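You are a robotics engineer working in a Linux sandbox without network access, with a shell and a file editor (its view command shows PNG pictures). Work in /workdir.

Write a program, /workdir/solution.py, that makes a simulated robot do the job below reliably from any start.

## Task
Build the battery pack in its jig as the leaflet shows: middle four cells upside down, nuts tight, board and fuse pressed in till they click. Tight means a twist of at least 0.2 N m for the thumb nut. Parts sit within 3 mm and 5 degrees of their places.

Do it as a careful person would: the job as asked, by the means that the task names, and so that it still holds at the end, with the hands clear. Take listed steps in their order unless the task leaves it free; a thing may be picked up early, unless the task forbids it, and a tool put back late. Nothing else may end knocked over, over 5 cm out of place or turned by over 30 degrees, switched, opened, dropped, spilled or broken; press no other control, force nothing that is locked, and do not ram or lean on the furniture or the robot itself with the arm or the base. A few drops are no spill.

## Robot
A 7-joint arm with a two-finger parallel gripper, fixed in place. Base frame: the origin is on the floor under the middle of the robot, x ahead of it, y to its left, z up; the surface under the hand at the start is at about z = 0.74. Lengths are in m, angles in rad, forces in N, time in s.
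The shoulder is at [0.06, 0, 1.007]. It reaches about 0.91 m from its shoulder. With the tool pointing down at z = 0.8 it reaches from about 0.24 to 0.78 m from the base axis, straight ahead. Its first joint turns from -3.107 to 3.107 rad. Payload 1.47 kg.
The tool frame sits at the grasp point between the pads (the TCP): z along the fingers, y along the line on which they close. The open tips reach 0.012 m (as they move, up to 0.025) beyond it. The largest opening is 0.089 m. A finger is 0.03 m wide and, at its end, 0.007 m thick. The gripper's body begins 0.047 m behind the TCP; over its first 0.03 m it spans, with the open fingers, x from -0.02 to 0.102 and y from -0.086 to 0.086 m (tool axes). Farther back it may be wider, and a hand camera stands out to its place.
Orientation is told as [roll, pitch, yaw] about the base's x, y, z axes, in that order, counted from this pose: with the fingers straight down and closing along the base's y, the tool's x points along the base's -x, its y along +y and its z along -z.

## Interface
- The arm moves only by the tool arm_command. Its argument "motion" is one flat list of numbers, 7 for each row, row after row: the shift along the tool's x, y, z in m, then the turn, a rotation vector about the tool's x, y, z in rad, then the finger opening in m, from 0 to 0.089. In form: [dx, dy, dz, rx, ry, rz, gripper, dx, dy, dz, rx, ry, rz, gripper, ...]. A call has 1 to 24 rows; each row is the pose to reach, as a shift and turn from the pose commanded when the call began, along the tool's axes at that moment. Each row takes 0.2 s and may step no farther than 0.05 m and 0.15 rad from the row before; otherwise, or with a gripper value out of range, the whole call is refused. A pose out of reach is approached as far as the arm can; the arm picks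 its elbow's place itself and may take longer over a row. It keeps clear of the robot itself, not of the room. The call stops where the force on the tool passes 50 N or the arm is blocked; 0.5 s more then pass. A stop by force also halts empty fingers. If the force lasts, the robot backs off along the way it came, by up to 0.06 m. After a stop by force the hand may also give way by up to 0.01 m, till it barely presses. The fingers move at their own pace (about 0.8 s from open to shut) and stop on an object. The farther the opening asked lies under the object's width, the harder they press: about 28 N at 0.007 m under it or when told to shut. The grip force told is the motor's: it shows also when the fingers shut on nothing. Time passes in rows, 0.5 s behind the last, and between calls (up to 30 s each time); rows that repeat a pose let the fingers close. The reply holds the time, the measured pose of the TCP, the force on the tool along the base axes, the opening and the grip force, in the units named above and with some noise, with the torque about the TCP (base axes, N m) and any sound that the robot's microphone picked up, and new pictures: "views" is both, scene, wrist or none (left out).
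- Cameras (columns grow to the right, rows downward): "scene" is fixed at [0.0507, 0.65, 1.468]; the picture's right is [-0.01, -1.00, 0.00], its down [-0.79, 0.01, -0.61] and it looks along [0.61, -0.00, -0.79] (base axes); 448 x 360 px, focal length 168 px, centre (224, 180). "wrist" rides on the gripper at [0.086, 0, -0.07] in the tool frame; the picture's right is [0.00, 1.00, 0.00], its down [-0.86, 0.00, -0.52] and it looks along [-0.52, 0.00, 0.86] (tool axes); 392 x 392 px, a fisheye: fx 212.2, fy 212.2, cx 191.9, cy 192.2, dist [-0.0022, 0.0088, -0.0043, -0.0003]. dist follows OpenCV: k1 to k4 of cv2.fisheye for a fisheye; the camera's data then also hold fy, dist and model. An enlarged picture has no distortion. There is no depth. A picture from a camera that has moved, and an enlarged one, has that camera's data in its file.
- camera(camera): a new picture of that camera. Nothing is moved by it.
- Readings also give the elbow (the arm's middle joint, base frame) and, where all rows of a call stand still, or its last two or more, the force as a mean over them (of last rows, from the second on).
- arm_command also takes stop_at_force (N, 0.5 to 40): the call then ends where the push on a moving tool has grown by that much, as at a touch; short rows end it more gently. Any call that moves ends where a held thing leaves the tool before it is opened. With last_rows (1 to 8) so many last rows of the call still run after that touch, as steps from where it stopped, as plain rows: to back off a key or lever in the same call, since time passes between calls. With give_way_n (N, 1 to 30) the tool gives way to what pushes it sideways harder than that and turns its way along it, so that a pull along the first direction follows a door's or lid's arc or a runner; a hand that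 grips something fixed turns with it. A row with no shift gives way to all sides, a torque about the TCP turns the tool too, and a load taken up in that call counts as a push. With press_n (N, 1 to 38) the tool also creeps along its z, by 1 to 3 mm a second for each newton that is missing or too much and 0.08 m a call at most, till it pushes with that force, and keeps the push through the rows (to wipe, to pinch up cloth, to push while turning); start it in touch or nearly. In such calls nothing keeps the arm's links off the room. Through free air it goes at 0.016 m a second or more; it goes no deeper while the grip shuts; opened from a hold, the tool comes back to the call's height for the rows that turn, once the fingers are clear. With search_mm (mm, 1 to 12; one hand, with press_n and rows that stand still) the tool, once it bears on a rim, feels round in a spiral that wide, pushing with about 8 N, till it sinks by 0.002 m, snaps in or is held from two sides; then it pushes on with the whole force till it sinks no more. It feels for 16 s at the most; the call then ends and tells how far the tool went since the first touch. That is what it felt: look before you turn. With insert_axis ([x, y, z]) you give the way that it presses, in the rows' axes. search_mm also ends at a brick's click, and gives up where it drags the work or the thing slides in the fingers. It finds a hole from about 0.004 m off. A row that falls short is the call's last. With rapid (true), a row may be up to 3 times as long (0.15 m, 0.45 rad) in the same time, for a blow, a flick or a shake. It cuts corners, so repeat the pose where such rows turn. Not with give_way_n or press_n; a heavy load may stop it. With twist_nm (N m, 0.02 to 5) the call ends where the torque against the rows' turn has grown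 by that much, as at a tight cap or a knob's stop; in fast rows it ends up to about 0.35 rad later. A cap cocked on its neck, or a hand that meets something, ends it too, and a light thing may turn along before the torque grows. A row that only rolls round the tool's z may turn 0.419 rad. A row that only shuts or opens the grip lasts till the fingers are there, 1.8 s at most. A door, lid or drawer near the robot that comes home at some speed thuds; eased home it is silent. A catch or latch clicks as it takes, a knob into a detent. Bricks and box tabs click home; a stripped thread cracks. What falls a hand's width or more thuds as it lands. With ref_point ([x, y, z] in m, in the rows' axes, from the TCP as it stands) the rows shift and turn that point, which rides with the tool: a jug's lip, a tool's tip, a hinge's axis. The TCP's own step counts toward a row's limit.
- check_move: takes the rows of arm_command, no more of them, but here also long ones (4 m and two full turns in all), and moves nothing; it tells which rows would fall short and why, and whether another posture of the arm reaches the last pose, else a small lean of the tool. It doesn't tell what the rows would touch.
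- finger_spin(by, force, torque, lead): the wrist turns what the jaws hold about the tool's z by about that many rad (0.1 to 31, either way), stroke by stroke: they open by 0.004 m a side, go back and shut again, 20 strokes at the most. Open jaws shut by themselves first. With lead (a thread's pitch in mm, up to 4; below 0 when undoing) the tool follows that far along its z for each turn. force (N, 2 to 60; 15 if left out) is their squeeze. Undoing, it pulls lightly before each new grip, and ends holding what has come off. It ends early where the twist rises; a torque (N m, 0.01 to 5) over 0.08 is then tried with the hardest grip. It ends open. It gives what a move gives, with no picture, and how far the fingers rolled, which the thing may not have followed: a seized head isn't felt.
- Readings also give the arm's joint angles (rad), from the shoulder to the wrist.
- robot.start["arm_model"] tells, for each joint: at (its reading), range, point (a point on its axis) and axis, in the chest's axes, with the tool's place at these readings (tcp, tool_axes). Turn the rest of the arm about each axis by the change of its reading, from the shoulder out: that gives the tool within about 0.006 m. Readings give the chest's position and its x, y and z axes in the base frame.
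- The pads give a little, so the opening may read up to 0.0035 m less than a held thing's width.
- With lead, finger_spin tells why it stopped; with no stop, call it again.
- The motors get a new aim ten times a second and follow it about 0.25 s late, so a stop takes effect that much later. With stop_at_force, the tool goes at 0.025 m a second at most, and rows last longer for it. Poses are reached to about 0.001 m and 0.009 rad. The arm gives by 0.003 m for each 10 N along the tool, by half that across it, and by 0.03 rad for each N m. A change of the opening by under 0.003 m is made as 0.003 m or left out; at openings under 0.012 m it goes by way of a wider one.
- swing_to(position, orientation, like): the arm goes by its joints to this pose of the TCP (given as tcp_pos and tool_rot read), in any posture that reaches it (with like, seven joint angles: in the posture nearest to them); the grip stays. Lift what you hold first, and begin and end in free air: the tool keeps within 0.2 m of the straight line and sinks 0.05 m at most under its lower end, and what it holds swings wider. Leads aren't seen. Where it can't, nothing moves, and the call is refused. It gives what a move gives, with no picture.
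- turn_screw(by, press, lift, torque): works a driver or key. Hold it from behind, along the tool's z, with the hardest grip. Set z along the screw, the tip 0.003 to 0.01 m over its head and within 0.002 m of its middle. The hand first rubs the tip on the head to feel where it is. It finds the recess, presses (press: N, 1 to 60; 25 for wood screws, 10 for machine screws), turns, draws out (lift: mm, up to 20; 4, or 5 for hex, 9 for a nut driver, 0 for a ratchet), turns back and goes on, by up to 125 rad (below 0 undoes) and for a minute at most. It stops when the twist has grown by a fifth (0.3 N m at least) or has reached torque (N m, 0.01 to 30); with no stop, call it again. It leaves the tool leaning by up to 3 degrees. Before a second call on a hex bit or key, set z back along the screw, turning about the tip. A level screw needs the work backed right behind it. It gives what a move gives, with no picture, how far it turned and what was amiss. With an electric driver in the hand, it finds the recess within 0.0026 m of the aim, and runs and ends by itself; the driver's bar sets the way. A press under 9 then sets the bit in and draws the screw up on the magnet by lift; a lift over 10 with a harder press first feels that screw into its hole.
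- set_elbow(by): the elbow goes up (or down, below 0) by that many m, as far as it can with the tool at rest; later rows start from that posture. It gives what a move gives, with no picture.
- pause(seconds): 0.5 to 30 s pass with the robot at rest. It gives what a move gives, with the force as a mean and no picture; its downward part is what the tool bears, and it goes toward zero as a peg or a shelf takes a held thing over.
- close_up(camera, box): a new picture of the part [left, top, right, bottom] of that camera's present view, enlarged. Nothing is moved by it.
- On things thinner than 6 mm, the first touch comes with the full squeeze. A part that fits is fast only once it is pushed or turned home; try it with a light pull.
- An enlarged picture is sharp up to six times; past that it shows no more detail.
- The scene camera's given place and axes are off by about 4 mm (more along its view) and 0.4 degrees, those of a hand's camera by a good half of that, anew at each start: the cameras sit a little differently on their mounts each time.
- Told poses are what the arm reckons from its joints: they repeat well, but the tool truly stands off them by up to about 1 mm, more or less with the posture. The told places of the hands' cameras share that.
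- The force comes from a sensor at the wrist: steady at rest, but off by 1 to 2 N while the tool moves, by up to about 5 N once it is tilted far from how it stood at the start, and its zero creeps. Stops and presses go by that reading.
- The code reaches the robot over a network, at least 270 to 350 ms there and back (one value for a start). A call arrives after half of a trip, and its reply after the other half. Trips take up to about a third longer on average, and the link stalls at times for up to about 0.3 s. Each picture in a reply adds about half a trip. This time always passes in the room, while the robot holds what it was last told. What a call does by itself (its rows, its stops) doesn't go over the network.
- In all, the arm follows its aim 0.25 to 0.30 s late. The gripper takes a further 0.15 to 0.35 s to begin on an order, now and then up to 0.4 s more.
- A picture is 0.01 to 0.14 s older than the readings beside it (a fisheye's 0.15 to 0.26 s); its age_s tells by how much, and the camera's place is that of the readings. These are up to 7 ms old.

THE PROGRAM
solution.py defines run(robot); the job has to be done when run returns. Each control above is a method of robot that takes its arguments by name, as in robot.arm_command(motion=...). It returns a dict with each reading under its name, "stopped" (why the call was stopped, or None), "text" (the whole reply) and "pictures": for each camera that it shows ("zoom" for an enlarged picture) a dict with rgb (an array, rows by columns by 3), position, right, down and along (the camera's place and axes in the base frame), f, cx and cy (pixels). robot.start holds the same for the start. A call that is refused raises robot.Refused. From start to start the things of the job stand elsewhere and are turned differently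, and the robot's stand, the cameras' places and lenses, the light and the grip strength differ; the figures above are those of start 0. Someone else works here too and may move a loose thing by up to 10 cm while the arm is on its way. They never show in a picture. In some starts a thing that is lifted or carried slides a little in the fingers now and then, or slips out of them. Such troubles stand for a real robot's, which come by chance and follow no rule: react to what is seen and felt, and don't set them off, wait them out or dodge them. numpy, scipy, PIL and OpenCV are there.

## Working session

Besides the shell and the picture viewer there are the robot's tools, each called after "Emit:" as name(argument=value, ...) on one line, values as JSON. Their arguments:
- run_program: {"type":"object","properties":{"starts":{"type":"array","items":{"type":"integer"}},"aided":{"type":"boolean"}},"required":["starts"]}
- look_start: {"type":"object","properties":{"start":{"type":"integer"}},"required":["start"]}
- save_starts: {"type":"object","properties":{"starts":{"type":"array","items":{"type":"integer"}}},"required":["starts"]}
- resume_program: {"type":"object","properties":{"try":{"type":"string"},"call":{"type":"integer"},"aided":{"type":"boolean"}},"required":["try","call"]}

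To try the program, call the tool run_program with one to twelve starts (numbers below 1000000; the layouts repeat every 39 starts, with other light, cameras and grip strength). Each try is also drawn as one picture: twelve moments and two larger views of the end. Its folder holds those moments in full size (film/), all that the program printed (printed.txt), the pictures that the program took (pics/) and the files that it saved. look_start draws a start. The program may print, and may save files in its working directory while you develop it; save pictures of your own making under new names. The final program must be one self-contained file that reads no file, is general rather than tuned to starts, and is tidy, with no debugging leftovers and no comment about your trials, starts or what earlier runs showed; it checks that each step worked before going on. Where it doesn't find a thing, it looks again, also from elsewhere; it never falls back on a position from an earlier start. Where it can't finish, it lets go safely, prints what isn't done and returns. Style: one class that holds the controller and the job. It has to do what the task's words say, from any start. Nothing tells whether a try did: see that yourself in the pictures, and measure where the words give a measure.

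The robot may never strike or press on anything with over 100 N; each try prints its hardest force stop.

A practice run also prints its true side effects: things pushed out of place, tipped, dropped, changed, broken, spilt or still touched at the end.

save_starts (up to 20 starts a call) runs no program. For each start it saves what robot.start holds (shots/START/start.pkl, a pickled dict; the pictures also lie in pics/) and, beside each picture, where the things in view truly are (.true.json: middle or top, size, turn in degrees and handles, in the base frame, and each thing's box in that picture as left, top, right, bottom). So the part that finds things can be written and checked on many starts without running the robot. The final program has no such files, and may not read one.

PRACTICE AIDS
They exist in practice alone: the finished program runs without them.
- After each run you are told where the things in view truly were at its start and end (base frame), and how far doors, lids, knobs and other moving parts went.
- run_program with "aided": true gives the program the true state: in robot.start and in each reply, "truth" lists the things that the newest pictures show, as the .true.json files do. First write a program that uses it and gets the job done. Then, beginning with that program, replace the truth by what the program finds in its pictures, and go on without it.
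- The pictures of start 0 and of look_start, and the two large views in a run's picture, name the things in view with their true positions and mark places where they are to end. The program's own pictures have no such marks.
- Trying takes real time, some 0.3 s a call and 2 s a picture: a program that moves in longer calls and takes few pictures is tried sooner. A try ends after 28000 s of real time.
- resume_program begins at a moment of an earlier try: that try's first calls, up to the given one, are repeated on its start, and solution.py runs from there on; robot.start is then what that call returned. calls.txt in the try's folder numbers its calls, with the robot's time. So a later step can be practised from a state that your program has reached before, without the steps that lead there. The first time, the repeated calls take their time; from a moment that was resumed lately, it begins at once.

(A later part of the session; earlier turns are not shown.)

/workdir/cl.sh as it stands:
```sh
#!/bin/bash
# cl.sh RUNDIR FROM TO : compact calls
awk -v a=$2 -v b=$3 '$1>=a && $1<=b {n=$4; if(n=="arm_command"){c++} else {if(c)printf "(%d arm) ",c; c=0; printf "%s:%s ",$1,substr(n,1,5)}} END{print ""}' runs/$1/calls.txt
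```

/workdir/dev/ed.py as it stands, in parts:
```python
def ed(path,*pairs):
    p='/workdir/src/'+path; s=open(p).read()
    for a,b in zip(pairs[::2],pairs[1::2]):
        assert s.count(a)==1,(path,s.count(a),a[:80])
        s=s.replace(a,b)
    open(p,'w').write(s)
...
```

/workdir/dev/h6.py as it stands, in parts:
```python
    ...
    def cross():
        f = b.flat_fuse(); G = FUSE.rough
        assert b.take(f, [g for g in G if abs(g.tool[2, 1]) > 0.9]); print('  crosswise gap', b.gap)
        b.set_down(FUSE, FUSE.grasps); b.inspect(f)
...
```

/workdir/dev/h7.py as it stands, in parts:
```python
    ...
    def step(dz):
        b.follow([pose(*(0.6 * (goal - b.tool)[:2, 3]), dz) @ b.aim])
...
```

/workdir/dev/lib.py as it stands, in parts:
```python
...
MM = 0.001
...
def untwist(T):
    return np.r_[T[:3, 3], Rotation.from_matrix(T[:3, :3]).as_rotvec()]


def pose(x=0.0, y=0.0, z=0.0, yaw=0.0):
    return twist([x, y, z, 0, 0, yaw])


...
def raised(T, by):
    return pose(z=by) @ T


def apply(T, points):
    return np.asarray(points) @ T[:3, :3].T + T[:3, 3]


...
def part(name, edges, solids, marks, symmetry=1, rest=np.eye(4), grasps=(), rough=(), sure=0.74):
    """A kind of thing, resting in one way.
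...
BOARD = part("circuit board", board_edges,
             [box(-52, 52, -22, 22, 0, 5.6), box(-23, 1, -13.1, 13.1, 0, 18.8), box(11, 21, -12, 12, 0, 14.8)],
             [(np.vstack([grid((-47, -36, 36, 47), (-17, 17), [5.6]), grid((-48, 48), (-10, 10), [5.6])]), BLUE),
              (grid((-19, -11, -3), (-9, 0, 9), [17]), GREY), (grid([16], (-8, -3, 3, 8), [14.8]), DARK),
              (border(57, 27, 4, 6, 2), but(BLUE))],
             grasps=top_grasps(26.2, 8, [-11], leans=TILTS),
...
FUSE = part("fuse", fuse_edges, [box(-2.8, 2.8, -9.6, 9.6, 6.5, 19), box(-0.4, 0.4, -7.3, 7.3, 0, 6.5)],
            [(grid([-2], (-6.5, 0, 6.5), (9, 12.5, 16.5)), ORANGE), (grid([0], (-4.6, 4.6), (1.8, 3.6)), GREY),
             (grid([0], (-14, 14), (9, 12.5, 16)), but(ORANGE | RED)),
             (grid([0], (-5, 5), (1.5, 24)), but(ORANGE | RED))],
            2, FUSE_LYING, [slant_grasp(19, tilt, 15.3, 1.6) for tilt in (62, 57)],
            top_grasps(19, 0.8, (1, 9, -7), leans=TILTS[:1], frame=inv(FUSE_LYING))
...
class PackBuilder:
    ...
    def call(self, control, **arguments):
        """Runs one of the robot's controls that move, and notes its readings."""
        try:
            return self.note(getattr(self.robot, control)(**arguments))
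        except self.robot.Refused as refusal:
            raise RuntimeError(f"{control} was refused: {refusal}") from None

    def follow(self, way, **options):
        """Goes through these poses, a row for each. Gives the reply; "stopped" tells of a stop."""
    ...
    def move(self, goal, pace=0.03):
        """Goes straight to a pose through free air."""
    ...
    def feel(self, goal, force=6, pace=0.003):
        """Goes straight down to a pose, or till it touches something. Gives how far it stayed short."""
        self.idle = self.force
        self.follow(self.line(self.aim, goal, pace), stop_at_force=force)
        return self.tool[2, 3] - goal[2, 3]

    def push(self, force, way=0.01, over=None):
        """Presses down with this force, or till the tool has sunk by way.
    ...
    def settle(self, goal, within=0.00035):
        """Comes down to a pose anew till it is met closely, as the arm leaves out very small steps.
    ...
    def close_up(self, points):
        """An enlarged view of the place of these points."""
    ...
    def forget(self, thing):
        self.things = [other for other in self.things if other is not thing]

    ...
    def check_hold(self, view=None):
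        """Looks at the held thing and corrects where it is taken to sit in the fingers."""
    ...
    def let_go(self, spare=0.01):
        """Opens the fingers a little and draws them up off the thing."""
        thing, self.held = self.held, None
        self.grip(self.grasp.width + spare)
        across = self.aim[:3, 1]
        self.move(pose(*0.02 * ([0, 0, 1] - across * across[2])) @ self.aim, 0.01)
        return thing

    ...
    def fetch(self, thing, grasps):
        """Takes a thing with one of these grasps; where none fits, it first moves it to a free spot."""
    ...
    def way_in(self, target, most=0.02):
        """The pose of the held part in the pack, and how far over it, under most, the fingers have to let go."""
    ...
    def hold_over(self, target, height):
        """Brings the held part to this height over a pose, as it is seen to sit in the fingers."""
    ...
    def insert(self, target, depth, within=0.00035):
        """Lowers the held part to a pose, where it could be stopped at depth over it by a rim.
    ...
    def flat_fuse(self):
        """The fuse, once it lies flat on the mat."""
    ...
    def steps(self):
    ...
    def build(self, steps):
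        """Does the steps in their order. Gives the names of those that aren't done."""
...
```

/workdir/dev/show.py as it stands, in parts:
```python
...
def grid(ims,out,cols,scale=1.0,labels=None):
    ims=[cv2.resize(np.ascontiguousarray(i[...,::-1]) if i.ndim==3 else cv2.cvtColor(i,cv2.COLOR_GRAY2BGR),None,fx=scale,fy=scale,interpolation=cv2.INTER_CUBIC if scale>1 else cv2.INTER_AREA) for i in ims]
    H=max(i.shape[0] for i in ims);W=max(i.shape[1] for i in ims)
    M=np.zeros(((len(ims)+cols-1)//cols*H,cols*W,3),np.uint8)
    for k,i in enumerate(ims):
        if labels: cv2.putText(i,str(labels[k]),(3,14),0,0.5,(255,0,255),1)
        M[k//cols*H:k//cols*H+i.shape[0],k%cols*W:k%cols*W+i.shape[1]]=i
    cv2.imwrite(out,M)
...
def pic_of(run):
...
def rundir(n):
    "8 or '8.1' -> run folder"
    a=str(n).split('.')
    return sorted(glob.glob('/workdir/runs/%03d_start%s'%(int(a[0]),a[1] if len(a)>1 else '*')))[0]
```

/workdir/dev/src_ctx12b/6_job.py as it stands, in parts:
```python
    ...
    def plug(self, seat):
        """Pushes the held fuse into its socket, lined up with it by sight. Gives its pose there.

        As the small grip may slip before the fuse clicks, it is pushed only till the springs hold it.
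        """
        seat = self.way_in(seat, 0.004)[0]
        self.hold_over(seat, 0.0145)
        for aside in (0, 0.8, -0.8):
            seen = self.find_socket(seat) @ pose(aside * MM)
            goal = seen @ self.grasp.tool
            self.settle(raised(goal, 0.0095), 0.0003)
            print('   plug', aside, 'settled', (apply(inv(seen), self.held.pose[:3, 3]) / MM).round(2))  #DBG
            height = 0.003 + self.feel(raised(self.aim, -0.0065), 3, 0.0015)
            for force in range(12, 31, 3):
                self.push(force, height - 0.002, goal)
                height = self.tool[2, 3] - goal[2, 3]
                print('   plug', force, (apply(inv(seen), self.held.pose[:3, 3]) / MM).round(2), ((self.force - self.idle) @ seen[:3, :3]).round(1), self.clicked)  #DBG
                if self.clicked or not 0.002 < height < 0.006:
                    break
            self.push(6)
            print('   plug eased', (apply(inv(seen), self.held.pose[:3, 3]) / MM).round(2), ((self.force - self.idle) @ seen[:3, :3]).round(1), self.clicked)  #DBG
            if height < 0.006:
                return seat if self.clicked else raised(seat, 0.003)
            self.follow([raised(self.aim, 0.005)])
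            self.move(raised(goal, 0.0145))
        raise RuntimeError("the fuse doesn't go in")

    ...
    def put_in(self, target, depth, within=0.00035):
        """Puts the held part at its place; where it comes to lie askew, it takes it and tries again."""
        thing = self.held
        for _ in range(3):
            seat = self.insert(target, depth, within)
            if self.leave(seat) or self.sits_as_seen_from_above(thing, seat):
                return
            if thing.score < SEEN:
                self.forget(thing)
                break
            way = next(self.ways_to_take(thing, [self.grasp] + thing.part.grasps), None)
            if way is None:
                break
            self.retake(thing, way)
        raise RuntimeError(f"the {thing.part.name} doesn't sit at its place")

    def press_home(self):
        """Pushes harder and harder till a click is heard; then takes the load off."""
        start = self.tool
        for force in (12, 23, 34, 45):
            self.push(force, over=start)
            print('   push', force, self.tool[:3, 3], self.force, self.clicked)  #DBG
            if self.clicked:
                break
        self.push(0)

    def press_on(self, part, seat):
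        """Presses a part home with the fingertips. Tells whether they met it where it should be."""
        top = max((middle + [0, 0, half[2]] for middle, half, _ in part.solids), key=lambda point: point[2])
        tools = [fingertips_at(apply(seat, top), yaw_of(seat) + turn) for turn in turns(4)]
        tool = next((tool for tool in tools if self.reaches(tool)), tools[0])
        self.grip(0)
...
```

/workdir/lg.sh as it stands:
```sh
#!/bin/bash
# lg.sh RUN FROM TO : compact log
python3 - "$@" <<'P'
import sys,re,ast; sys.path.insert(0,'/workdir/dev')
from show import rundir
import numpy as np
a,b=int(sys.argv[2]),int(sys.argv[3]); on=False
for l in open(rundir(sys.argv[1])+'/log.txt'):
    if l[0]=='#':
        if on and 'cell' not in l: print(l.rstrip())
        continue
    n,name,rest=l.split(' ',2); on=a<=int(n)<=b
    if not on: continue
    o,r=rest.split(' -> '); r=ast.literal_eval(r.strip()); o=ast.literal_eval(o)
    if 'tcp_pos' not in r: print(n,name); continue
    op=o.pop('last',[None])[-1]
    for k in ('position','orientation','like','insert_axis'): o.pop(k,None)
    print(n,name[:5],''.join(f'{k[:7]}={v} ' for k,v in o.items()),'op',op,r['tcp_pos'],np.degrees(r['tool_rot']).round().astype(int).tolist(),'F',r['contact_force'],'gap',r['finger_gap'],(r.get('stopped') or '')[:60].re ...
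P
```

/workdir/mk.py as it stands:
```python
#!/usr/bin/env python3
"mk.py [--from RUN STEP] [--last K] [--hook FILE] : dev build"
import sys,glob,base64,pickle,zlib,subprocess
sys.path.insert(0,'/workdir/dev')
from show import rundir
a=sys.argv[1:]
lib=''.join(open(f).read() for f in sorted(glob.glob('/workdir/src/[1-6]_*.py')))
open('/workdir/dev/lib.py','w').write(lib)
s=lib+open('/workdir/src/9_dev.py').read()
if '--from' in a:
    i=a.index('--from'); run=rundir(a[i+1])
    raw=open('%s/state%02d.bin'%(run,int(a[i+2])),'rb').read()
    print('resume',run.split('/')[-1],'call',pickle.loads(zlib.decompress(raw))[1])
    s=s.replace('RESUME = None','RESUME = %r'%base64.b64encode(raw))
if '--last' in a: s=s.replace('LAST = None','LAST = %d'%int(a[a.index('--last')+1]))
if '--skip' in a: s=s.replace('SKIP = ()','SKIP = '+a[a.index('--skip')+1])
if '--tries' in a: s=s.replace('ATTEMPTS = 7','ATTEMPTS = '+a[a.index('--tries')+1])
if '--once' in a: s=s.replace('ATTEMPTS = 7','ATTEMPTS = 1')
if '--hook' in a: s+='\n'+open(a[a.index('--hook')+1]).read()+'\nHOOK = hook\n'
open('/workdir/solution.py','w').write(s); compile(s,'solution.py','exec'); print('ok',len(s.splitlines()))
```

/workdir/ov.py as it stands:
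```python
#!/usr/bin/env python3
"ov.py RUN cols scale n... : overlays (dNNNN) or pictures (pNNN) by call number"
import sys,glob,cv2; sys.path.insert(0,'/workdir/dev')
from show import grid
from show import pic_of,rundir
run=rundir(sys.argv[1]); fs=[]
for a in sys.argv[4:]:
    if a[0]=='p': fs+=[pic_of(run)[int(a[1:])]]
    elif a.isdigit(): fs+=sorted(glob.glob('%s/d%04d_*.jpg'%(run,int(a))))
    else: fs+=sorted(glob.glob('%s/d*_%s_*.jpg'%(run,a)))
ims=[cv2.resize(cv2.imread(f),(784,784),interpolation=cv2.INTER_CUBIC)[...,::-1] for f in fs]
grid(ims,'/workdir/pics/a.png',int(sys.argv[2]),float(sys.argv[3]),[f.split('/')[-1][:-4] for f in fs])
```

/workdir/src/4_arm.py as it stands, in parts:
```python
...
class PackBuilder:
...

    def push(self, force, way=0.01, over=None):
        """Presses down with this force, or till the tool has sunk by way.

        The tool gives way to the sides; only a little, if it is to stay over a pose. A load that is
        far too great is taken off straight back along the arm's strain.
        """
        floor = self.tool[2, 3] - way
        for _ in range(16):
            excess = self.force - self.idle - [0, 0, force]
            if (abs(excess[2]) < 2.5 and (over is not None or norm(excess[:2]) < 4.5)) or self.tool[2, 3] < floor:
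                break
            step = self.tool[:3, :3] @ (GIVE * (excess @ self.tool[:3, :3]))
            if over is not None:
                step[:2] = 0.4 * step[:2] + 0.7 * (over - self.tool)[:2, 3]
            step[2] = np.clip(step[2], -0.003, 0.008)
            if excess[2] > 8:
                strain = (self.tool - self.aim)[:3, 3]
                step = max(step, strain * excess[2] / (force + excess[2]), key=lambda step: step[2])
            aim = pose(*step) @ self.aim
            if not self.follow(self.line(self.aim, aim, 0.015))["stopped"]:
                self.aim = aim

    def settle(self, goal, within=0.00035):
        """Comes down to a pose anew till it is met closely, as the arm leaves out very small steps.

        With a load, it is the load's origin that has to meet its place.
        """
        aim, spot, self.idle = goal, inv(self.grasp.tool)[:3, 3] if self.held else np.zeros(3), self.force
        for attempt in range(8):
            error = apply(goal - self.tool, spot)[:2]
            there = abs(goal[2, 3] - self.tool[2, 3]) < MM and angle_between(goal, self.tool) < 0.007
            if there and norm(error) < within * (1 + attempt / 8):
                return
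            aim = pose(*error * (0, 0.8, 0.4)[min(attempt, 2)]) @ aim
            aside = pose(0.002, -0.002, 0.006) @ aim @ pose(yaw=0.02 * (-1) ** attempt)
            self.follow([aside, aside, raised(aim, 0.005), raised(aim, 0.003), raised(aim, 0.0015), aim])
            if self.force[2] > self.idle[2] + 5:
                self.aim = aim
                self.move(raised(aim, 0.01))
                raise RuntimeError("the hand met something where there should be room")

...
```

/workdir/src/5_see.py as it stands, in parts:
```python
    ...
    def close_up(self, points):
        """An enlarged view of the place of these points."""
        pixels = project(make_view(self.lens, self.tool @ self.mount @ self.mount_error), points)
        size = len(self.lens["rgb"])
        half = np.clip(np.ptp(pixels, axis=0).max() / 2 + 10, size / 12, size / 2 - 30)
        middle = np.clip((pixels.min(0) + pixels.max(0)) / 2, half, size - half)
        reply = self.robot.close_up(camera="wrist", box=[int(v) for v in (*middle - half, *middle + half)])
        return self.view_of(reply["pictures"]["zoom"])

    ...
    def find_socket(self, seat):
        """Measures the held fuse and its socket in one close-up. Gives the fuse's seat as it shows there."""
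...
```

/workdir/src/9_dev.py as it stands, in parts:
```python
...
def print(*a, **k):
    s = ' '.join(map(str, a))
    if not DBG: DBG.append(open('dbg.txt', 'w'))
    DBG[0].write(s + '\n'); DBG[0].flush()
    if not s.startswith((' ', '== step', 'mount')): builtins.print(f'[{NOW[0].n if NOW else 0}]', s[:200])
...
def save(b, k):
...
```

```bash
cd /workdir; d=$(ls -d runs/*_start22 | tail -1); echo $d; cut -c1-230 $d/dbg.txt; grep "hold \|socket\|measure fuse" $d/fits.txt | cut -c1-110 | head -14
```

```text
runs/049_start22
   insert circuit board drop 0.0 probe 0 0 short 0.004
   insert circuit board drop 0.0 probe 1.4 0 short 0.0001
   push 12 [0.4342 0.3461 0.8656] [-4.7 -1.  10.3] False
  [583] arm_command [0.433, 0.3452, 0.8649] F [-8.3, -3.8, 20.6] gap 0.026 {'heard': 'snap'}
   push 23 [0.4337 0.3457 0.8646] [-9.3 -3.9 22.1] True
  [589] sits circuit board share 1.00 change [-0.1 -1.   0.2] [0.  0.  0.1] at [0.4409 0.338  0.8411]
  [590] sits circuit board share 1.00 change [-0. -0.  0.] [ 0. -0. -0.] at [0.4409 0.3379 0.8411]
   try 0 0 settled [-0.14 -0.21  9.8 ] touch [ 0.01 -0.49  6.7 ] [ 0.2 -0.2  0.4] pushed [-0.18 -0.36  5.07] [0.1 0.1 5.6] False [ 0.01  0.68 -0.8 ]
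   try 0 0.4 settled [-0.05  0.62 10.26] touch [-0.26 -0.02  6.56] [ 0.1 -0.1  1.3] pushed [-0.33 -0.04  5.36] [-2.1  0.6  6.2] False [ 0.64  0.98 -0.13]
   try 0.4 0.4 settled [0.27 0.24 9.41] touch [-0.22 -0.13  7.11] [0.1 0.1 0.1] pushed [-0.15 -0.37  5.31] [-2.4  0.8  6.1] False [ 0.86  1.11 -0.34]
   try 0.8 0.4 settled [0.87 0.6  9.8 ] touch [ 0.16 -0.11  6.9 ] [-0.   0.1  1.2] pushed [ 0.31 -0.26  5.9 ] [-2.2  0.8  6. ] False [0.89 0.96 0.32]
   try -0.4 0.4 settled [-0.55  0.14  9.43] touch [ 0.05 -0.38  6.36] [ 0.4 -0.2  1.1] pushed [0.09 0.08 5.3 ] [1.6 0.6 6.9] False [ 0.86  0.76 -0.2 ]
   try -0.8 0.4 settled [-0.74  0.56  9.03] touch [-0.31  0.28  6.63] [ 0.4 -0.2  1.4] pushed [-0.57  0.21  5.2 ] [0.1 0.7 6.8] False [ 0.88  0.85 -0.07]
   try 0 0.8 settled [-0.12  0.94  9.28] touch [-0.4   0.8   7.88] [ 0.  -0.3  0.3] pushed [-0.47  0.33  5.78] [-2.4  0.6  6.1] False [0.88 0.91 0.07]
   try 0 -0.4 settled [ 0.17 -0.38  9.22] touch [-0.54 -0.53  6.32] [-0.1  0.1  1.4] pushed [-0.54 -0.72  5.42] [-2.   0.6  6.2] False [ 1.02  0.71 -0.24]
   try 1.3 0.4 settled [1.44 0.41 9.71] touch [1.36 0.27 7.26] [-0.1  0.1  1.2] pushed [ 1.49 -0.05  5.71] [-0.4  0.6  6.3] False [0.92 1.21 0.17]
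   try -1.3 0.4 settled [-1.37  0.61  8.85] touch [-1.65  0.05  6.15] [-0.1 -0.1  0.5] pushed [-1.49  0.03  6.12] [-0.6  0.7  6.9] False [0.69 0.86 0.1 ]
   try 0 1.3 settled [0.15 1.43 9.97] touch [0.86 1.01 6.77] [0.4 0.1 1.2] pushed [0.93 0.96 5.73] [2.9 0.6 6.3] False [0.64 0.91 0.29]
   try 0 0.4 settled [0.03 0.45 9.42] touch [0.16 0.56 7.17] [0.4 0.1 1.3] pushed [-0.06 -0.15  6.02] [-0.1  0.9  6.2] False [1.32 0.67 0.41]
  [566] hold circuit board share 0.83 change [-0.1  0.7 -0.3] [-0.2  0.   0.3] at [0.4415 0.3392 0.862 ]
  [594] measure fuse share 1.00 change [ 2.6 -2.1 -0. ] [ 0.  -0.  15.9] at [0.6971 0.2128 0.7421]
  [603] hold fuse share 0.69 change [-1.1  0.4  1.1] [-0.9 -0.3 -0.1] at [0.3417 0.2575 0.8011]
  [612] measure fuse share 1.00 change [-0.2  0.2  0. ] [ 0.   0.  -0.8] at [0.3412 0.2581 0.7421]
  [621] hold fuse share 0.76 change [0.5 0.5 0.5] [-0.   0.1 -0.1] at [0.4521 0.3266 0.863 ]
  [622] hold fuse share 0.76 change [0.  0.  0.1] [ 0. -0. -0.] at [0.4523 0.3267 0.8633]
  [622] socket fuse socket share 0.96 change [-0.1 -0.   0.2] [ 0. -0.  0.] at [0.4522 0.3265 0.8419]
  [637] hold fuse share 0.83 change [-0.  0. -0.] [ 0. -0. -0.] at [0.4523 0.3264 0.8641]
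  [637] socket fuse socket share 0.96 change [-0.2 -0.   0.1] [ 0. -0.  0.] at [0.4523 0.3265 0.8418]
  [650] hold fuse share 0.76 change [-0.  -0.1  0. ] [ 0. -0. -0.] at [0.4509 0.326  0.864 ]
  [650] socket fuse socket share 0.96 change [-0.  -0.1  0. ] [ 0. -0. -0.] at [0.4522 0.3267 0.8417]
  [665] hold fuse share 0.80 change [-0.  0.  0.] [ 0. -0. -0.] at [0.451  0.3268 0.8641]
  [665] socket fuse socket share 0.96 change [0.1 0.  0.3] [ 0. -0. -0.] at [0.4521 0.3267 0.842 ]
  [680] hold fuse share 0.74 change [ 0.1 -0.   0.1] [ 0.  0. -0.] at [0.4508 0.327  0.8642]
```

```bash
cd /workdir; cat > dev/e.py <<'EOF'
from ed import ed
ed('5_see.py',
'''        """An enlarged view of the place of these points."""
''','''        """An enlarged view of the place of these points, taken once the arm has come to rest."""
        self.call("pause", seconds=0.5)
''')
EOF
cd dev; python3 e.py; cd ..; cat > dev/h9.py <<'EOF'
def hook(b):
    b.build(b.steps()[20:21])
    seat = b.seat(16, 0, 91.6, BOARD)
    b.fetch(b.flat_fuse(), FUSE.grasps)
    b.clicked = False
    save(b, 30)
    seat = b.way_in(seat, 0.004)[0]
    b.hold_over(seat, 0.0145)
    seen = b.find_socket(seat)
    rel = lambda: np.r_[apply(inv(seen), b.held.pose[:3, 3]) / MM, np.degrees(untwist(inv(seen) @ b.held.pose)[3:])].round(2)
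    F = lambda: ((b.force - b.idle) @ seen[:3, :3]).round(1)
    for dx, dy, yaw in [(0, 0.3, 0), (0, 0.3, 1), (0, 0.3, 2), (0, 0.3, 3), (0, 0.3, -1), (0, 0.3, -2), (0, 0.3, -3), (-0.5, 0.3, 1), (-0.5, 0.3, -1), (0.5, 0.3, 1), (0.5, 0.3, -1)]:
        goal = seen @ pose(dx * MM, dy * MM, 0, np.radians(yaw)) @ b.grasp.tool
        b.settle(raised(goal, 0.0095), 0.0002)
        a = rel()
        t0 = np.array(b.call('pause', seconds=0.5)['ft_torque'])
        h = 0.003 + b.feel(raised(b.aim, -0.0065), 3, 0.0015)
        b.push(11, h - 0.003, goal)
        t1 = np.array(b.call('pause', seconds=0.5)['ft_torque'])
        d, fd = rel(), F()
        lever = (b.held.pose - b.tool)[:3, 3]
        tq = (t1 - t0 - np.cross(lever, b.force - b.idle)) @ seen[:3, :3]
        print('   try', dx, dy, yaw, 'settled', a[:3], 'pushed', d, fd, 'tq', tq.round(3), b.clicked, (b.bias / MM).round(2))
        if b.clicked: break
        b.push(0)
        b.follow([raised(b.aim, 0.005)])
        b.move(raised(goal, 0.0145))
        seen2 = b.find_socket(seat)
EOF
./mk.py --from 46.22 20 --hook dev/h9.py
```

```text
resume 046_start22 call 549
ok 2211
```

Emit:
resume_program(try="046_start22", call=549)

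```text
start 22: the program ran to its end; ended at 1710 s after 284 calls; force stops 0; side effects: cp fuse is still touched; picture: runs/050_start22/film.png
truly, at the start (base frame, m): round cell middle [0.189, 0.543, 0.779], turned -119.0 degrees; round cell middle [0.217, 0.511, 0.779], turned -72.0 degrees; round cell middle [0.244, 0.48, 0.779], turned -25.0 degrees; round cell middle [0.272, 0.448, 0.779], turned -118.0 degrees; round cell middle [0.221, 0.571, 0.779], turned -71.0 degrees; round cell middle [0.248, 0.539, 0.779], turned -24.0 degrees; round cell middle [0.276, 0.507, 0.779], turned -117.0 degrees; round cell middle [0.304, 0.476, 0.779], turned -70.0 degrees; round cell middle [0.253, 0.598, 0.779], turned -23.0 degrees; round cell middle [0.28, 0.566, 0.779], turned -116.0 degrees; round cell middle [0.308, 0.535, 0.779], turned -69.0 degrees; round cell middle [0.335, 0.503, 0.779], turned -22.0 degrees; upper cell holder middle [0.489, 0.035, 0.747], turned -44.0 degrees; long copper strip middle [0.336, 0.293, 0.75], turned -126.0 degrees; short copper strip middle [0.259, 0.23, 0.75], turned -135.0 degrees; clamp lid middle [0.567, 0.12, 0.76], turned -36.0 degrees
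truly, at the end (base frame, m): upper cell holder middle [0.431, 0.347, 0.819], turned -45.0 degrees; long copper strip middle [0.415, 0.365, 0.834], turned -45.0 degrees; short copper strip middle [0.468, 0.311, 0.834], turned 135.0 degrees; clamp lid middle [0.432, 0.346, 0.829], turned -45.0 degrees; thumb nut middle [0.5, 0.279, 0.839], turned 56.0 degrees; thumb nut middle [0.364, 0.414, 0.839], turned 41.0 degrees; fused circuit board middle [0.44, 0.337, 0.841], turned -45.0 degrees; flat fuse middle [0.451, 0.326, 0.863], turned -46.0 degrees; lower cell holder middle [0.432, 0.347, 0.794], turned -45.0 degrees; leaflet middle [0.514, 0.563, 0.873], turned -44.0 degrees; lid rest middle [0.591, 0.102, 0.749], turned -36.0 degrees; twelve-well cell stand middle [0.262, 0.523, 0.751], turned -49.0 degrees
```

```bash
cd /workdir; d=$(ls -d runs/*_start22 | tail -1); echo $d; grep -v "pause" $d/dbg.txt | cut -c1-230; grep "hold \|socket\|measure fuse" $d/fits.txt | cut -c1-110 | head -8
```

```text
runs/050_start22
   insert circuit board drop 0.0 probe 0 0 short 0.0051
   insert circuit board drop 0.0 probe 1.4 0 short -0.0011
   push 12 [0.4342 0.3459 0.8656] [-4.  -0.6 10.8] False
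   push 23 [0.4341 0.346  0.8653] [-5.3 -2.4 20.9] False
  [589] arm_command [0.433, 0.3452, 0.8645] F [-7.5, -5.1, 25.5] gap 0.026 {'heard': 'snap'}
   push 34 [0.4336 0.3456 0.8646] [-9.  -5.1 32.7] True
  [598] sits circuit board share 0.98 change [ 0.  -1.   0.2] [0.1 0.  0.2] at [0.441  0.3379 0.8411]
  [600] sits circuit board share 0.98 change [ 0. -0.  0.] [ 0. -0. -0.] at [0.441  0.3379 0.8411]
  [615] hold fuse share 0.81 change [-2.   0.4  1.8] [-0.4 -0.7 -0.1] at [0.3426 0.2565 0.8003]
   try 0 0.3 0 settled [0.11 0.32 8.94] pushed [-0.35 -0.29  5.46 -0.43 -0.06 -0.24] [-2.  -0.1  9.4] tq [-0.031  0.03  -0.007] False [1.16 0.9  0.26]
   try 0 0.3 1 settled [ 0.09  0.05 10.22] pushed [-0.17 -0.07  4.99 -0.3  -0.17  1.12] [-1.4  2.1 10.2] tq [-0.009 -0.004  0.008] False [ 0.8   0.83 -0.01]
   try 0 0.3 2 settled [-0.11  0.35  9.54] pushed [-0.29 -0.15  5.31 -0.42 -0.07  2.1 ] [-0.6  0.8  9.8] tq [-0.036  0.019 -0.011] False [0.82 1.07 0.31]
   try 0 0.3 3 settled [0.04 0.28 9.17] pushed [ 0.24 -0.46  5.31 -0.44 -0.3   2.68] [ 0.  -0.4  9.4] tq [-0.013 -0.     0.01 ] False [0.71 1.04 0.22]
   try 0 0.3 -1 settled [-0.08  0.18  9.46] pushed [-0.16 -0.43  4.81 -0.47 -0.29 -1.21] [-1.6 -0.5  9. ] tq [-0.031 -0.024 -0.017] False [ 0.84  0.86 -0.22]
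   try 0 0.3 -2 settled [0.15 0.35 9.04] pushed [ 0.12 -0.15  5.08 -0.28 -0.3  -2.  ] [-0.1 -0.4  9.7] tq [ 0.018 -0.068  0.01 ] False [ 0.63  0.93 -0.02]
   try 0 0.3 -3 settled [0.19 0.37 8.85] pushed [-0.02 -0.31  5.46 -0.4  -0.35 -3.14] [ 0.1 -0.7  9.2] tq [0.053 0.007 0.037] False [0.54 0.87 0.21]
   try -0.5 0.3 1 settled [-0.35  0.45  8.96] pushed [-0.09 -0.14  5.19 -0.4  -0.25  1.22] [ 1.5 -0.4  9.9] tq [0.003 0.014 0.01 ] False [ 0.73  0.93 -0.01]
   try -0.5 0.3 -1 settled [-0.51  0.24  9.38] pushed [-0.53 -0.31  4.97 -0.32 -0.2  -1.07] [-0.1 -0.5  9.1] tq [-0.026  0.033 -0.008] False [ 0.89  0.76 -0.14]
   try 0.5 0.3 1 settled [0.68 0.38 9.45] pushed [ 0.12 -0.55  5.05 -0.63 -0.22  1.  ] [-2.3  1.1  9.9] tq [-0.037  0.025 -0.027] False [0.69 1.07 0.07]
   try 0.5 0.3 -1 settled [0.68 0.2  9.24] pushed [ 0.28 -0.44  5.1  -0.54 -0.1  -0.94] [ 0.1 -0.6  9.5] tq [0.022 0.032 0.015] False [ 0.96  0.62 -0.03]
  [569] hold circuit board share 0.76 change [-0.4  0.6 -0.6] [-0.4  0.   0.3] at [0.441  0.3395 0.863 ]
  [605] measure fuse share 1.00 change [ 2.6 -1.8 -0. ] [ 0. -0. 16.] at [0.6971 0.2131 0.7421]
  [615] hold fuse share 0.81 change [-2.   0.4  1.8] [-0.4 -0.7 -0.1] at [0.3426 0.2565 0.8003]
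  [625] measure fuse share 1.00 change [-1.3  1.8  0. ] [ 0.   0.  -0.2] at [0.34   0.2597 0.7421]
  [635] hold fuse share 0.78 change [0.2 0.4 0.2] [-0.   0.  -0.1] at [0.453  0.327  0.8636]
  [637] hold fuse share 0.72 change [0.  0.  0.1] [ 0.  0. -0.] at [0.453  0.327  0.8636]
  [637] socket fuse socket share 0.96 change [-0.1 -0.2  0.3] [ 0. -0. -0.] at [0.4524 0.3267 0.8419]
  [653] hold fuse share 0.78 change [0.  0.1 0. ] [ 0.  0. -0.] at [0.4516 0.3265 0.8647]
```

```bash
cd /workdir; cat > dev/h10.py <<'EOF'
def hook(b):
    seat = b.seat(16, 0, 91.6, BOARD)
    seat = b.way_in(seat, 0.004)[0]
    b.hold_over(seat, 0.0145)
    seen = b.find_socket(seat)
    rel = lambda: np.r_[apply(inv(seen), b.held.pose[:3, 3]) / MM, np.degrees(untwist(inv(seen) @ b.held.pose)[3:])].round(2)
    F = lambda: ((b.force - b.idle) @ seen[:3, :3]).round(1)
    goal = seen @ pose(0, 0.3 * MM) @ b.grasp.tool
    b.settle(raised(goal, 0.0095), 0.0003)
    h = 0.003 + b.feel(raised(b.aim, -0.0065), 3, 0.0015)
    for force in (8, 15, 21, 24, 27, 30, 33, 36):
        b.push(force, 0.002, goal)
        d, fd = rel(), F()
        b.robot.close_up(camera='wrist', box=[158, 204, 224, 269])
        print('   push', b.robot.n, force, d, fd, b.clicked)
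        if b.clicked or d[2] < -1: break
    b.push(0)
    print('   eased', rel(), F())
    b.robot.close_up(camera='wrist', box=[158, 204, 224, 269])
    b.let_go(0.006)
    b.robot.close_up(camera='wrist', box=[150, 170, 240, 260])
EOF
./mk.py --from 50.22 30 --hook dev/h10.py
```

```text
resume 050_start22 call 630
ok 2204
```

Emit:
resume_program(try="050_start22", call=630)

```text
start 22: the program ran to its end; ended at 1470 s after 35 calls; force stops 0; side effects: none; picture: runs/051_start22/film.png
truly, at the start (base frame, m): round cell middle [0.189, 0.543, 0.779], turned -119.0 degrees; round cell middle [0.217, 0.511, 0.779], turned -72.0 degrees; round cell middle [0.244, 0.48, 0.779], turned -25.0 degrees; round cell middle [0.272, 0.448, 0.779], turned -118.0 degrees; round cell middle [0.221, 0.571, 0.779], turned -71.0 degrees; round cell middle [0.248, 0.539, 0.779], turned -24.0 degrees; round cell middle [0.276, 0.507, 0.779], turned -117.0 degrees; round cell middle [0.304, 0.476, 0.779], turned -70.0 degrees; round cell middle [0.253, 0.598, 0.779], turned -23.0 degrees; round cell middle [0.28, 0.566, 0.779], turned -116.0 degrees; round cell middle [0.308, 0.535, 0.779], turned -69.0 degrees; round cell middle [0.335, 0.503, 0.779], turned -22.0 degrees; upper cell holder middle [0.489, 0.035, 0.747], turned -44.0 degrees; long copper strip middle [0.336, 0.293, 0.75], turned -126.0 degrees; short copper strip middle [0.259, 0.23, 0.75], turned -135.0 degrees; clamp lid middle [0.567, 0.12, 0.76], turned -36.0 degrees
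truly, at the end (base frame, m): upper cell holder middle [0.431, 0.347, 0.819], turned -45.0 degrees; long copper strip middle [0.415, 0.365, 0.834], turned -45.0 degrees; short copper strip middle [0.468, 0.311, 0.834], turned 135.0 degrees; clamp lid middle [0.432, 0.346, 0.829], turned -45.0 degrees; thumb nut middle [0.5, 0.279, 0.839], turned 55.0 degrees; thumb nut middle [0.364, 0.415, 0.839], turned 41.0 degrees; fused circuit board middle [0.44, 0.337, 0.841], turned -45.0 degrees; flat fuse middle [0.452, 0.326, 0.849], turned -45.0 degrees; lower cell holder middle [0.432, 0.347, 0.794], turned -45.0 degrees; leaflet middle [0.514, 0.563, 0.873], turned -44.0 degrees; lid rest middle [0.591, 0.102, 0.749], turned -36.0 degrees; twelve-well cell stand middle [0.262, 0.523, 0.751], turned -49.0 degrees
```

```bash
cd /workdir; d=$(ls -d runs/*_start22 | tail -1); echo $d; grep -v "pause" $d/dbg.txt | cut -c1-230; cat > dev/last.py <<'EOF'
import sys; sys.path.insert(0,'/workdir/dev')
import cv2, numpy as np
from show import pic_of,rundir,grid
P=pic_of(rundir(sys.argv[1])); ks=sorted(P)[-int(sys.argv[2]):]
ims=[cv2.resize(((cv2.imread(P[k])[...,::-1]/255)**0.55*255).astype(np.uint8),(784,784),interpolation=cv2.INTER_CUBIC) for k in ks]
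grid(ims,'/workdir/pics/a.png',int(sys.argv[3]),float(sys.argv[4]),ks)
EOF
python3 dev/last.py 51.22 8 4 0.48
```

```text
runs/051_start22
   push 646 8 [-0.44 -0.34  5.7  -0.27  0.02 -0.16] [-2.   0.6  6. ] False
   push 652 15 [-0.03 -0.62  4.99 -0.73 -0.21 -0.23] [-2.3  0.3 13.5] False
   push 657 21 [-0.05 -0.5   2.79 -1.08 -0.44 -0.19] [-2.   0.1 19.2] False
  [659] arm_command [0.4686, 0.3088, 0.8699] F [2.4, -0.3, 17.2] gap 0.0193 {'heard': 'snap'}
   push 660 24 [ 0.24 -0.4  -0.36 -0.98 -0.33 -0.25] [-2.  -0.8 16.7] True
   eased [ 0.38 -0.3  -0.22 -0.37  0.08 -0.27] [-1.  -2.3 -0.1]
```

View /workdir/pics/a.png

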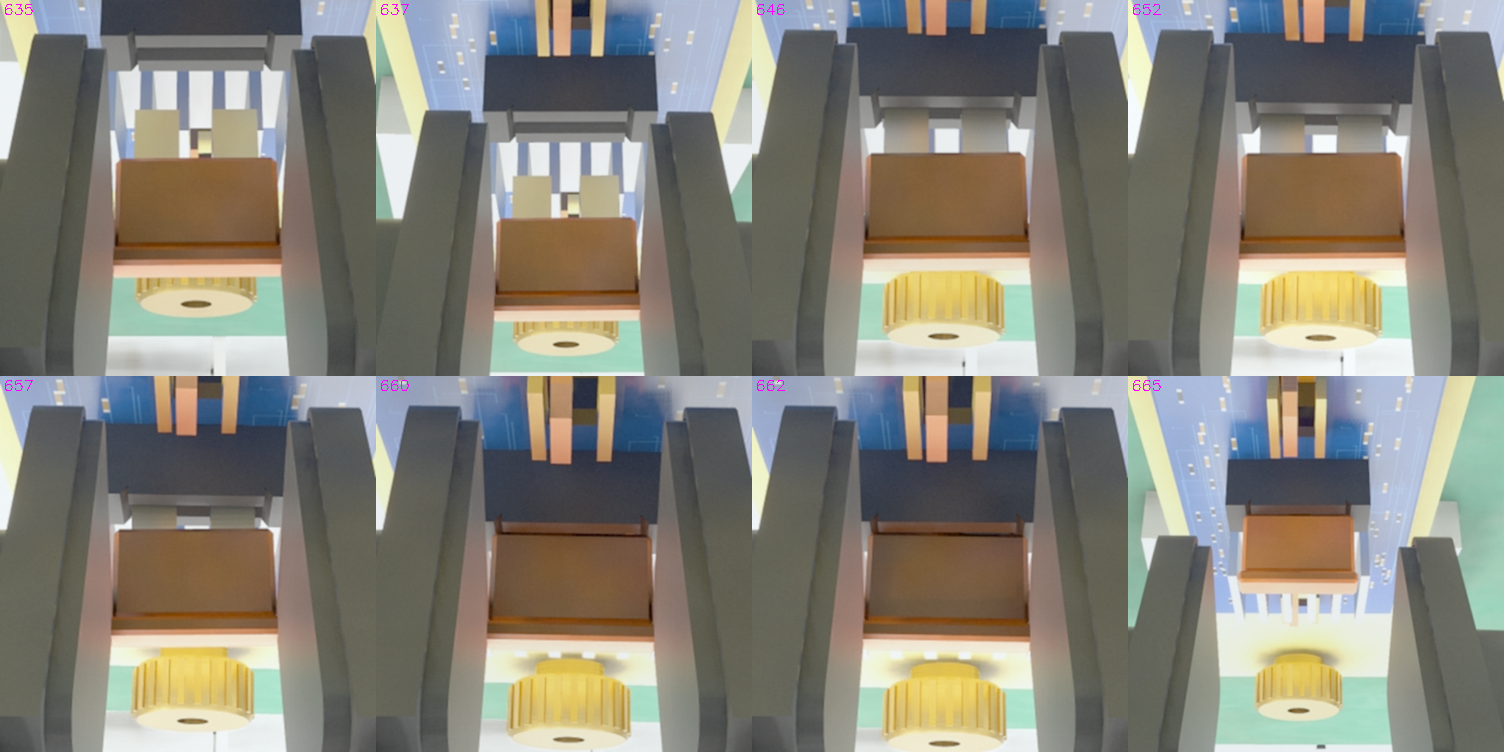

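```bash
cd /workdir; cat > dev/e.py <<'EOF'
from ed import ed
ed('4_arm.py',
'''                step[:2] = 0.4 * step[:2] + 0.7 * (over - self.tool)[:2, 3]
''','''                step[:2] = 0.4 * step[:2] + 0.7 * self.way_to(over)
''',
'''    def push(self, force, way=0.01, over=None):
''','''    def way_to(self, goal):
        """The level way that the load's origin, or else the tool, has left to go to this pose of the tool."""
        return apply(goal - self.tool, inv(self.grasp.tool)[:3, 3] if self.held else np.zeros(3))[:2]

    def push(self, force, way=0.01, over=None):
''',
'''        """Comes down to a pose anew till it is met closely, as the arm leaves out very small steps.

        With a load, it is the load's origin that has to meet its place.
        """
        aim, spot, self.idle = goal, inv(self.grasp.tool)[:3, 3] if self.held else np.zeros(3), self.force
        for attempt in range(8):
            error = apply(goal - self.tool, spot)[:2]
''','''        """Comes down to a pose anew till it is met closely, as the arm leaves out very small steps."""
        aim, self.idle = goal, self.force
        for attempt in range(8):
            error = self.way_to(goal)
''')
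ed('6_job.py',
'''            if height < 0.006:
                return seat if self.clicked else raised(seat, 0.003)
            self.follow([raised(self.aim, 0.005)])
            self.move(raised(goal, 0.0145))
''','''            if self.clicked:
                return seat
            if height < 0.006 and self.check_hold() and self.held.pose[2, 3] < seen[2, 3] + 0.004:
                return raised(seat, 0.003)
            self.follow([raised(self.aim, 0.005)])
            self.move(raised(goal, 0.0145))
            if height < 0.006:
                raise RuntimeError("the fuse has slid in the fingers")
''',
'''            self.forget(thing)
            raise RuntimeError(f"the {thing.part.name} hasn't stayed in its place")
''','''            self.forget(thing)
            self.lost = thing
            raise RuntimeError(f"the {thing.part.name} hasn't stayed in its place")
''')
EOF
cd dev; python3 e.py; cd ..; sed -n 88,170p src/3_vision.py; sed -n 251,290p src/3_vision.py
```

```text
def plan_of(view, hidden):
    """The picture's colours laid out on the table's plane, a mm to a pixel; 0 where nothing shows."""
    steps = np.arange(-PLAN_REACH, PLAN_REACH, MM)
    x, y = np.meshgrid(steps + view.camera[0, 3], steps + view.camera[1, 3], indexing="ij")
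    pixels = project(view, np.stack([x, y, np.full_like(x, TABLE)], -1)).astype(np.float32)
    shown = cv2.remap((~hidden).astype(np.uint8), pixels, None, cv2.INTER_NEAREST) > 0
    image = cv2.remap(cv2.GaussianBlur(view.image, (0, 0), 0.5), pixels, None, cv2.INTER_LINEAR)
    colours = colours_of(image * shown[..., None]) * shown
    colours[[0, -1]] = colours[:, [0, -1]] = 0
    return colours


def on_plan(view, places, heights):
    """The plan's colours for points at these places (x + iy) and heights."""
    eye, last = view.camera[:3, 3], len(view.plan) - 1
    scale = (eye[2] - TABLE) / np.maximum(eye[2] - heights, 0.01) / MM
    at = (places - eye[0] - 1j * eye[1]) * scale + (PLAN_REACH / MM + 0.5) * (1 + 1j)
    return view.plan[np.clip(at.real, 0, last).astype(int), np.clip(at.imag, 0, last).astype(int)]


def match(view, points, colours, spots, yaws):
    """The share of these marks that show their colours, for each spot and yaw."""
    places = (points[:, 0] + 1j * points[:, 1]) * np.exp(1j * yaws)[:, None] + spots @ [[1], [1j]]
    shown = on_plan(view, places, points[:, 2])
    return ((shown & colours) > 0).sum(1) / np.maximum((shown > 0).sum(1), 0.75 * len(points))


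def candidates(view, part, height, least):
    """Poses, best first, at which the marks of a part resting at this height agree with the view."""
    rest, symmetry = raised(part.rest, height), part.symmetry if upright(part.rest) else 1
    marks = [(apply(rest, points), colours) for points, colours in part.marks]
    (anchor, *_), colour = marks[0]
    size = max(norm(points[:, :2], axis=1).max() for points, _ in marks)
    stride = int(np.clip(size / 0.012, 2, 6))
    area = (view.plan & colour > 0).astype(np.uint8)
    if size > 0.03:
        area -= cv2.erode(area, np.ones((19, 19), np.uint8))
    eye = view.camera[:3, 3]
    seeds = np.argwhere(area[::stride, ::stride]) * stride * MM - PLAN_REACH
    seeds = seeds * (eye[2] - anchor[2]) / (eye[2] - TABLE) + eye[:2]
    count = int(np.clip(size / 0.0012, 24, 120)) // symmetry if symmetry else 1
    yaws = np.repeat(turns(count) / max(symmetry, 1), len(seeds))
    arm = (anchor[0] + 1j * anchor[1]) * np.exp(1j * yaws)
    spots, score = np.tile(seeds, (count, 1)) - np.c_[arm.real, arm.imag], np.ones(len(yaws))
    for group in marks:
        score = score * match(view, *group, spots, yaws)
        spots, yaws, score = spots[score > least], yaws[score > least], score[score > least]
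    found = []
    while len(score) and len(found) < 20:
        best = score.argmax()
        near = norm(spots - spots[best], axis=1) < max(0.5 * size, 0.012)
        turn = wrap((yaws - yaws[best]) * symmetry) / max(symmetry, 1)
        alike = near & (score > 0.85 * score[best]) & (np.abs(turn) < 0.4)
        found.append((score[best], pose(*spots[alike].mean(0), 0, yaws[best] + turn[alike].mean()) @ rest))
        spots, yaws, score = spots[~near], yaws[~near], score[~near]
    return found


def agreement(views, part, poses):
    """How well a part's marks show their colours in all the views, for each of these poses."""
    score = np.clip(poses[:, 2, :3] @ part.rest[2, :3], 0, 1)
    for view, (points, colours) in product(views, part.marks):
        x, y, z = np.moveaxis(poses[:, :3, :3] @ points.T + poses[:, :3, 3:], 1, 0)
        score = score * (0.1 + 0.9 * (on_plan(view, x + 1j * y, z) & colours > 0).mean(1))
    return score


def perches(views, part, near):
    """The poses, high up or leaning and near a given one, at which a part agrees best with these views."""
    starts = [(score, T) for view, height in product(views, np.arange(0.01, 0.11, 0.015))
              for score, T in candidates(view, part, TABLE + height, 0.15)[:5] if apart(T, near) < 0.2]
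    random, middle, found = np.random.default_rng(0), pose(*part.corners.mean(0)), []
    steps = [np.array([middle @ twist(step) @ inv(middle) for step in random.normal(0, size, (60, 6)) * PERCHED])
             for size in np.geomspace(2, 0.15, 14)]
    for _, T in sorted(starts, key=lambda start: -start[0])[:30]:
        poses = T[None]
        for step in steps:
            poses = np.vstack([poses, *(poses[:, None] @ step)])
            poses = poses[np.argsort(-agreement(views, part, poses))[:5]]
        found.append(poses[0])
    return sorted(found, key=lambda T: -agreement(views, part, T[None])[0])[:8]


def nut_guesses(view, T):
    """Poses on its hub, head and edge at which a nut would show about where it does at the pose T."""
    seen, floor = apply(T, [0, 0, 0.0095]), apply(T, NUT.corners)[:, 2].min()
    way, guesses = view.camera[:3, 3] - seen, []
    for rest, yaws in ((NUT.rest, [0]), (ON_HEAD, [0]), (ON_EDGE, turns(12))):
        place = seen + way / way[2] * (floor + apply(rest, [0, 0, 0.0095])[2] - seen[2])
        guesses += [pose(*(place + shift)[:2], floor, yaw) @ rest
                    for yaw, shift in product(yaws, [np.zeros(3), *circle(4.5, 0, 6 if len(yaws) == 1 else 3)])]
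    return guesses


def patch_planes(view, colours, near):
    """Outward normals of planes of sight that touch the patch of these colours next to a point."""
    mask = cv2.morphologyEx((colours_of(view.image) & colours > 0).astype(np.uint8), cv2.MORPH_OPEN, np.ones((5, 5)))
    _, labels, stats, middles = cv2.connectedComponentsWithStats(mask)
    merit = stats[1:, cv2.CC_STAT_AREA] / (norm(middles[1:] - project(view, near), axis=1) + 40) ** 2
    if not len(merit):
        return np.zeros((0, 3))
    pixels, outs = np.argwhere(labels == merit.argmax() + 1)[:, ::-1], circle(1 / MM, 0, 24)[:, :2]
    rim, along = pixels[(pixels @ outs.T).argmax(0)], outs[:, ::-1] * [1, -1]
    normals = np.cross(rays(view, rim - along), rays(view, rim + along))
    return normals / norm(normals, axis=1, keepdims=True) @ view.camera[:3, :3].T


def fit_block(views, half, colours, near):
    """The pose of a block, with these half sizes, that fills its patches in the views, and its miss (m)."""
    normals = [patch_planes(view, colours, near) for view in views]
    if min(map(len, normals)) == 0:
        return pose(*near), np.inf
    offsets = np.concatenate([n @ view.camera[:3, 3] for n, view in zip(normals, views)])
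    normals, attitudes = np.vstack(normals), Rotation.random(20000, random_state=0).as_matrix()
    offsets = offsets - np.abs(normals @ attitudes) @ half
    middles = offsets @ np.linalg.pinv(normals).T
    miss = np.abs(middles @ normals.T - offsets).mean(1)
    T = pose(*middles[miss.argmin()])
    T[:3, :3] = attitudes[miss.argmin()]
    return T, miss.min()


def fit_mount(views, jig):
```

```bash
cd /workdir; sed -n '/step 12/,$p' runs/046_start27/dbg.txt | cut -c1-200 | head -60; cat runs/045_start24/printed.txt | cut -c1-150; cat runs/045_start20/printed.txt | cut -c1-150
```

```text
== step 12 cell 12 call 361 t 683.8 cpu 39
  [371] swing_to [0.4012, 0.4453, 0.962] F [5.1, -3.0, 0.4] gap 0.0096 {'stopped': 'the held thing left the tool; the commanded pose is now the measured one'}
cell 12: the cell slipped out of the fingers
   perched 380 lying cell 0.33 [0.377 0.478 0.757] 33.0 True True
   perched 380 lying cell 0.27 [0.405 0.417 0.781] 22.0 True True
   perched 380 lying cell 0.26 [0.409 0.419 0.78 ] 16.0 True True
   perched 380 lying cell 0.26 [0.409 0.419 0.779] 18.0 True True
   perched 380 lying cell 0.22 [0.407 0.42  0.773] 20.0 True True
   perched 380 lying cell 0.19 [0.328 0.498 0.763] 32.0 True True
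   perched 380 lying cell 0.07 [0.338 0.486 0.763] 9.0 True True
   perched 380 lying cell 0.0 [0.339 0.487 0.761] 29.0 True True
cell 12: no cell is to be seen
cell 12: no cell is to be seen
== end call 452 t 842.0 cpu 69
   cells 0
cell 10: the cell slipped out of the fingers
cell 10: there is no room to take the lying cell
cell 12: there is no room to take the lying cell
cell 12: there is no room to take the lying cell
cell 12: there is no room to take the lying cell
cell 12: there is no room to take the lying cell
cell 12: there is no room to take the lying cell
cell 12: there is no room to take the lying cell
cell 12: there is no room to take the lying cell
Not done: cell 12, upper cell holder, long strip, short strip, lid, first nut, second nut, tightening the first nut again, circuit board, fuse
fuse: the fingers didn't close on the tumbled fuse
fuse: the fingers didn't close on the tumbled fuse
fuse: the fingers didn't close on the tumbled fuse
fuse: the fingers didn't close on the tumbled fuse
fuse: the fingers didn't close on the tumbled fuse
fuse: the fingers didn't close on the tumbled fuse
fuse: the fingers didn't close on the tumbled fuse
Not done: fuse
```

```bash
cd /workdir; ./cl.sh 045_start24 300 520 | cut -c1-1500; ./ov.py 46.27 3 0.6 p376 p378 p380 2>&1 | tail -1; ./lg.sh 46.27 361 381 | cut -c1-140; cp pics/a.png pics/b.png
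```

```text
(1 arm) 301:close 302:swing (1 arm) 304:camer 305:close (5 arm) 311:swing (2 arm) 314:camer (1 arm) 316:camer 317:swing 318:camer 319:swing 320:camer 321:swing (1 arm) 323:camer 324:close (2 arm) 327:camer 328:swing 329:camer 330:close (5 arm) 336:swing (1 arm) 338:close (5 arm) 344:close 345:swing (1 arm) 347:camer 348:close (5 arm) 354:swing (1 arm) 356:close (5 arm) 362:close (1 arm) 364:camer 365:close (2 arm) 368:camer (1 arm) 370:camer 371:close (2 arm) 374:camer (1 arm) 376:camer 377:close (2 arm) 380:camer (1 arm) 382:camer 383:close (2 arm) 386:camer (1 arm) 388:camer 389:close (2 arm) 392:camer (1 arm) 394:camer 395:close (2 arm) 398:camer (1 arm) 400:camer 401:close (2 arm) 404:camer 
361 close_up
362 swing  op None [0.1045, 0.6279, 0.8977] [0, 0, -135] F [-0.2, 0.4, 0.3] gap 0.0496  
363 arm_c rows=1  op 0.05 [0.1033, 0.6274, 0.888] [0, 0, -135] F [-0.4, 0.4, 0.4] gap 0.0496  
364 camera
365 close_up
366 arm_c rows=5  op 0.034 [0.1032, 0.627, 0.8578] [0, 0, -134] F [0.0, 0.3, 0.1] gap 0.0336  
367 arm_c stop_at=6 rows=11  op 0.034 [0.1037, 0.6275, 0.828] [0, 0, -134] F [-0.5, 0.3, 0.0] gap 0.0336  
368 arm_c rows=1  op 0.009 [0.1036, 0.6275, 0.8281] [0, 0, -134] F [-0.4, 0.6, 0.3] gap 0.0208  
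369 arm_c rows=4  op 0.009 [0.1039, 0.627, 0.8532] [0, 0, -134] F [-0.3, 0.1, -1.0] gap 0.0208  
370 arm_c rows=4  op 0.009 [0.1034, 0.6267, 0.9586] [0, 0, -134] F [-0.4, 0.1, -1.4] gap 0.0208  
371 swing  op None [0.4012, 0.4453, 0.962] [0, 0, -136] F [5.1, -3.0, 0.4] gap 0.0096 the held thing left the tool; the commanded pose is no
372 arm_c rows=1  op 0.009 [0.3926, 0.4528, 0.9614] [0, 0, -135] F [-0.2, 0.2, -0.1] gap 0.0096  
373 arm_c rows=1  op 0.089 [0.3926, 0.4528, 0.9613] [0, 0, -135] F [-0.3, 0.0, -0.1] gap 0.089  
374 camera
375 arm_c rows=3  op 0.089 [0.3974, 0.4578, 0.9396] [0, 15, -135] F [-1.2, 0.5, -0.2] gap 0.089  
376 camera
377 swing  op None [0.3461, 0.4397, 0.9312] [0, 0, 15] F [-0.1, 0.5, -0.1] gap 0.089  
378 camera
379 swing  op None [0.4049, 0.4063, 0.9319] [0, 0, 105] F [-0.5, 0.3, 0.1] gap 0.089  
380 camera
381 arm_c rows=1  op 0.089 [0.4049, 0.4064, 0.932] [0, 0, 105] F [-0.5, 0.2, 0.2] gap 0.089  
```

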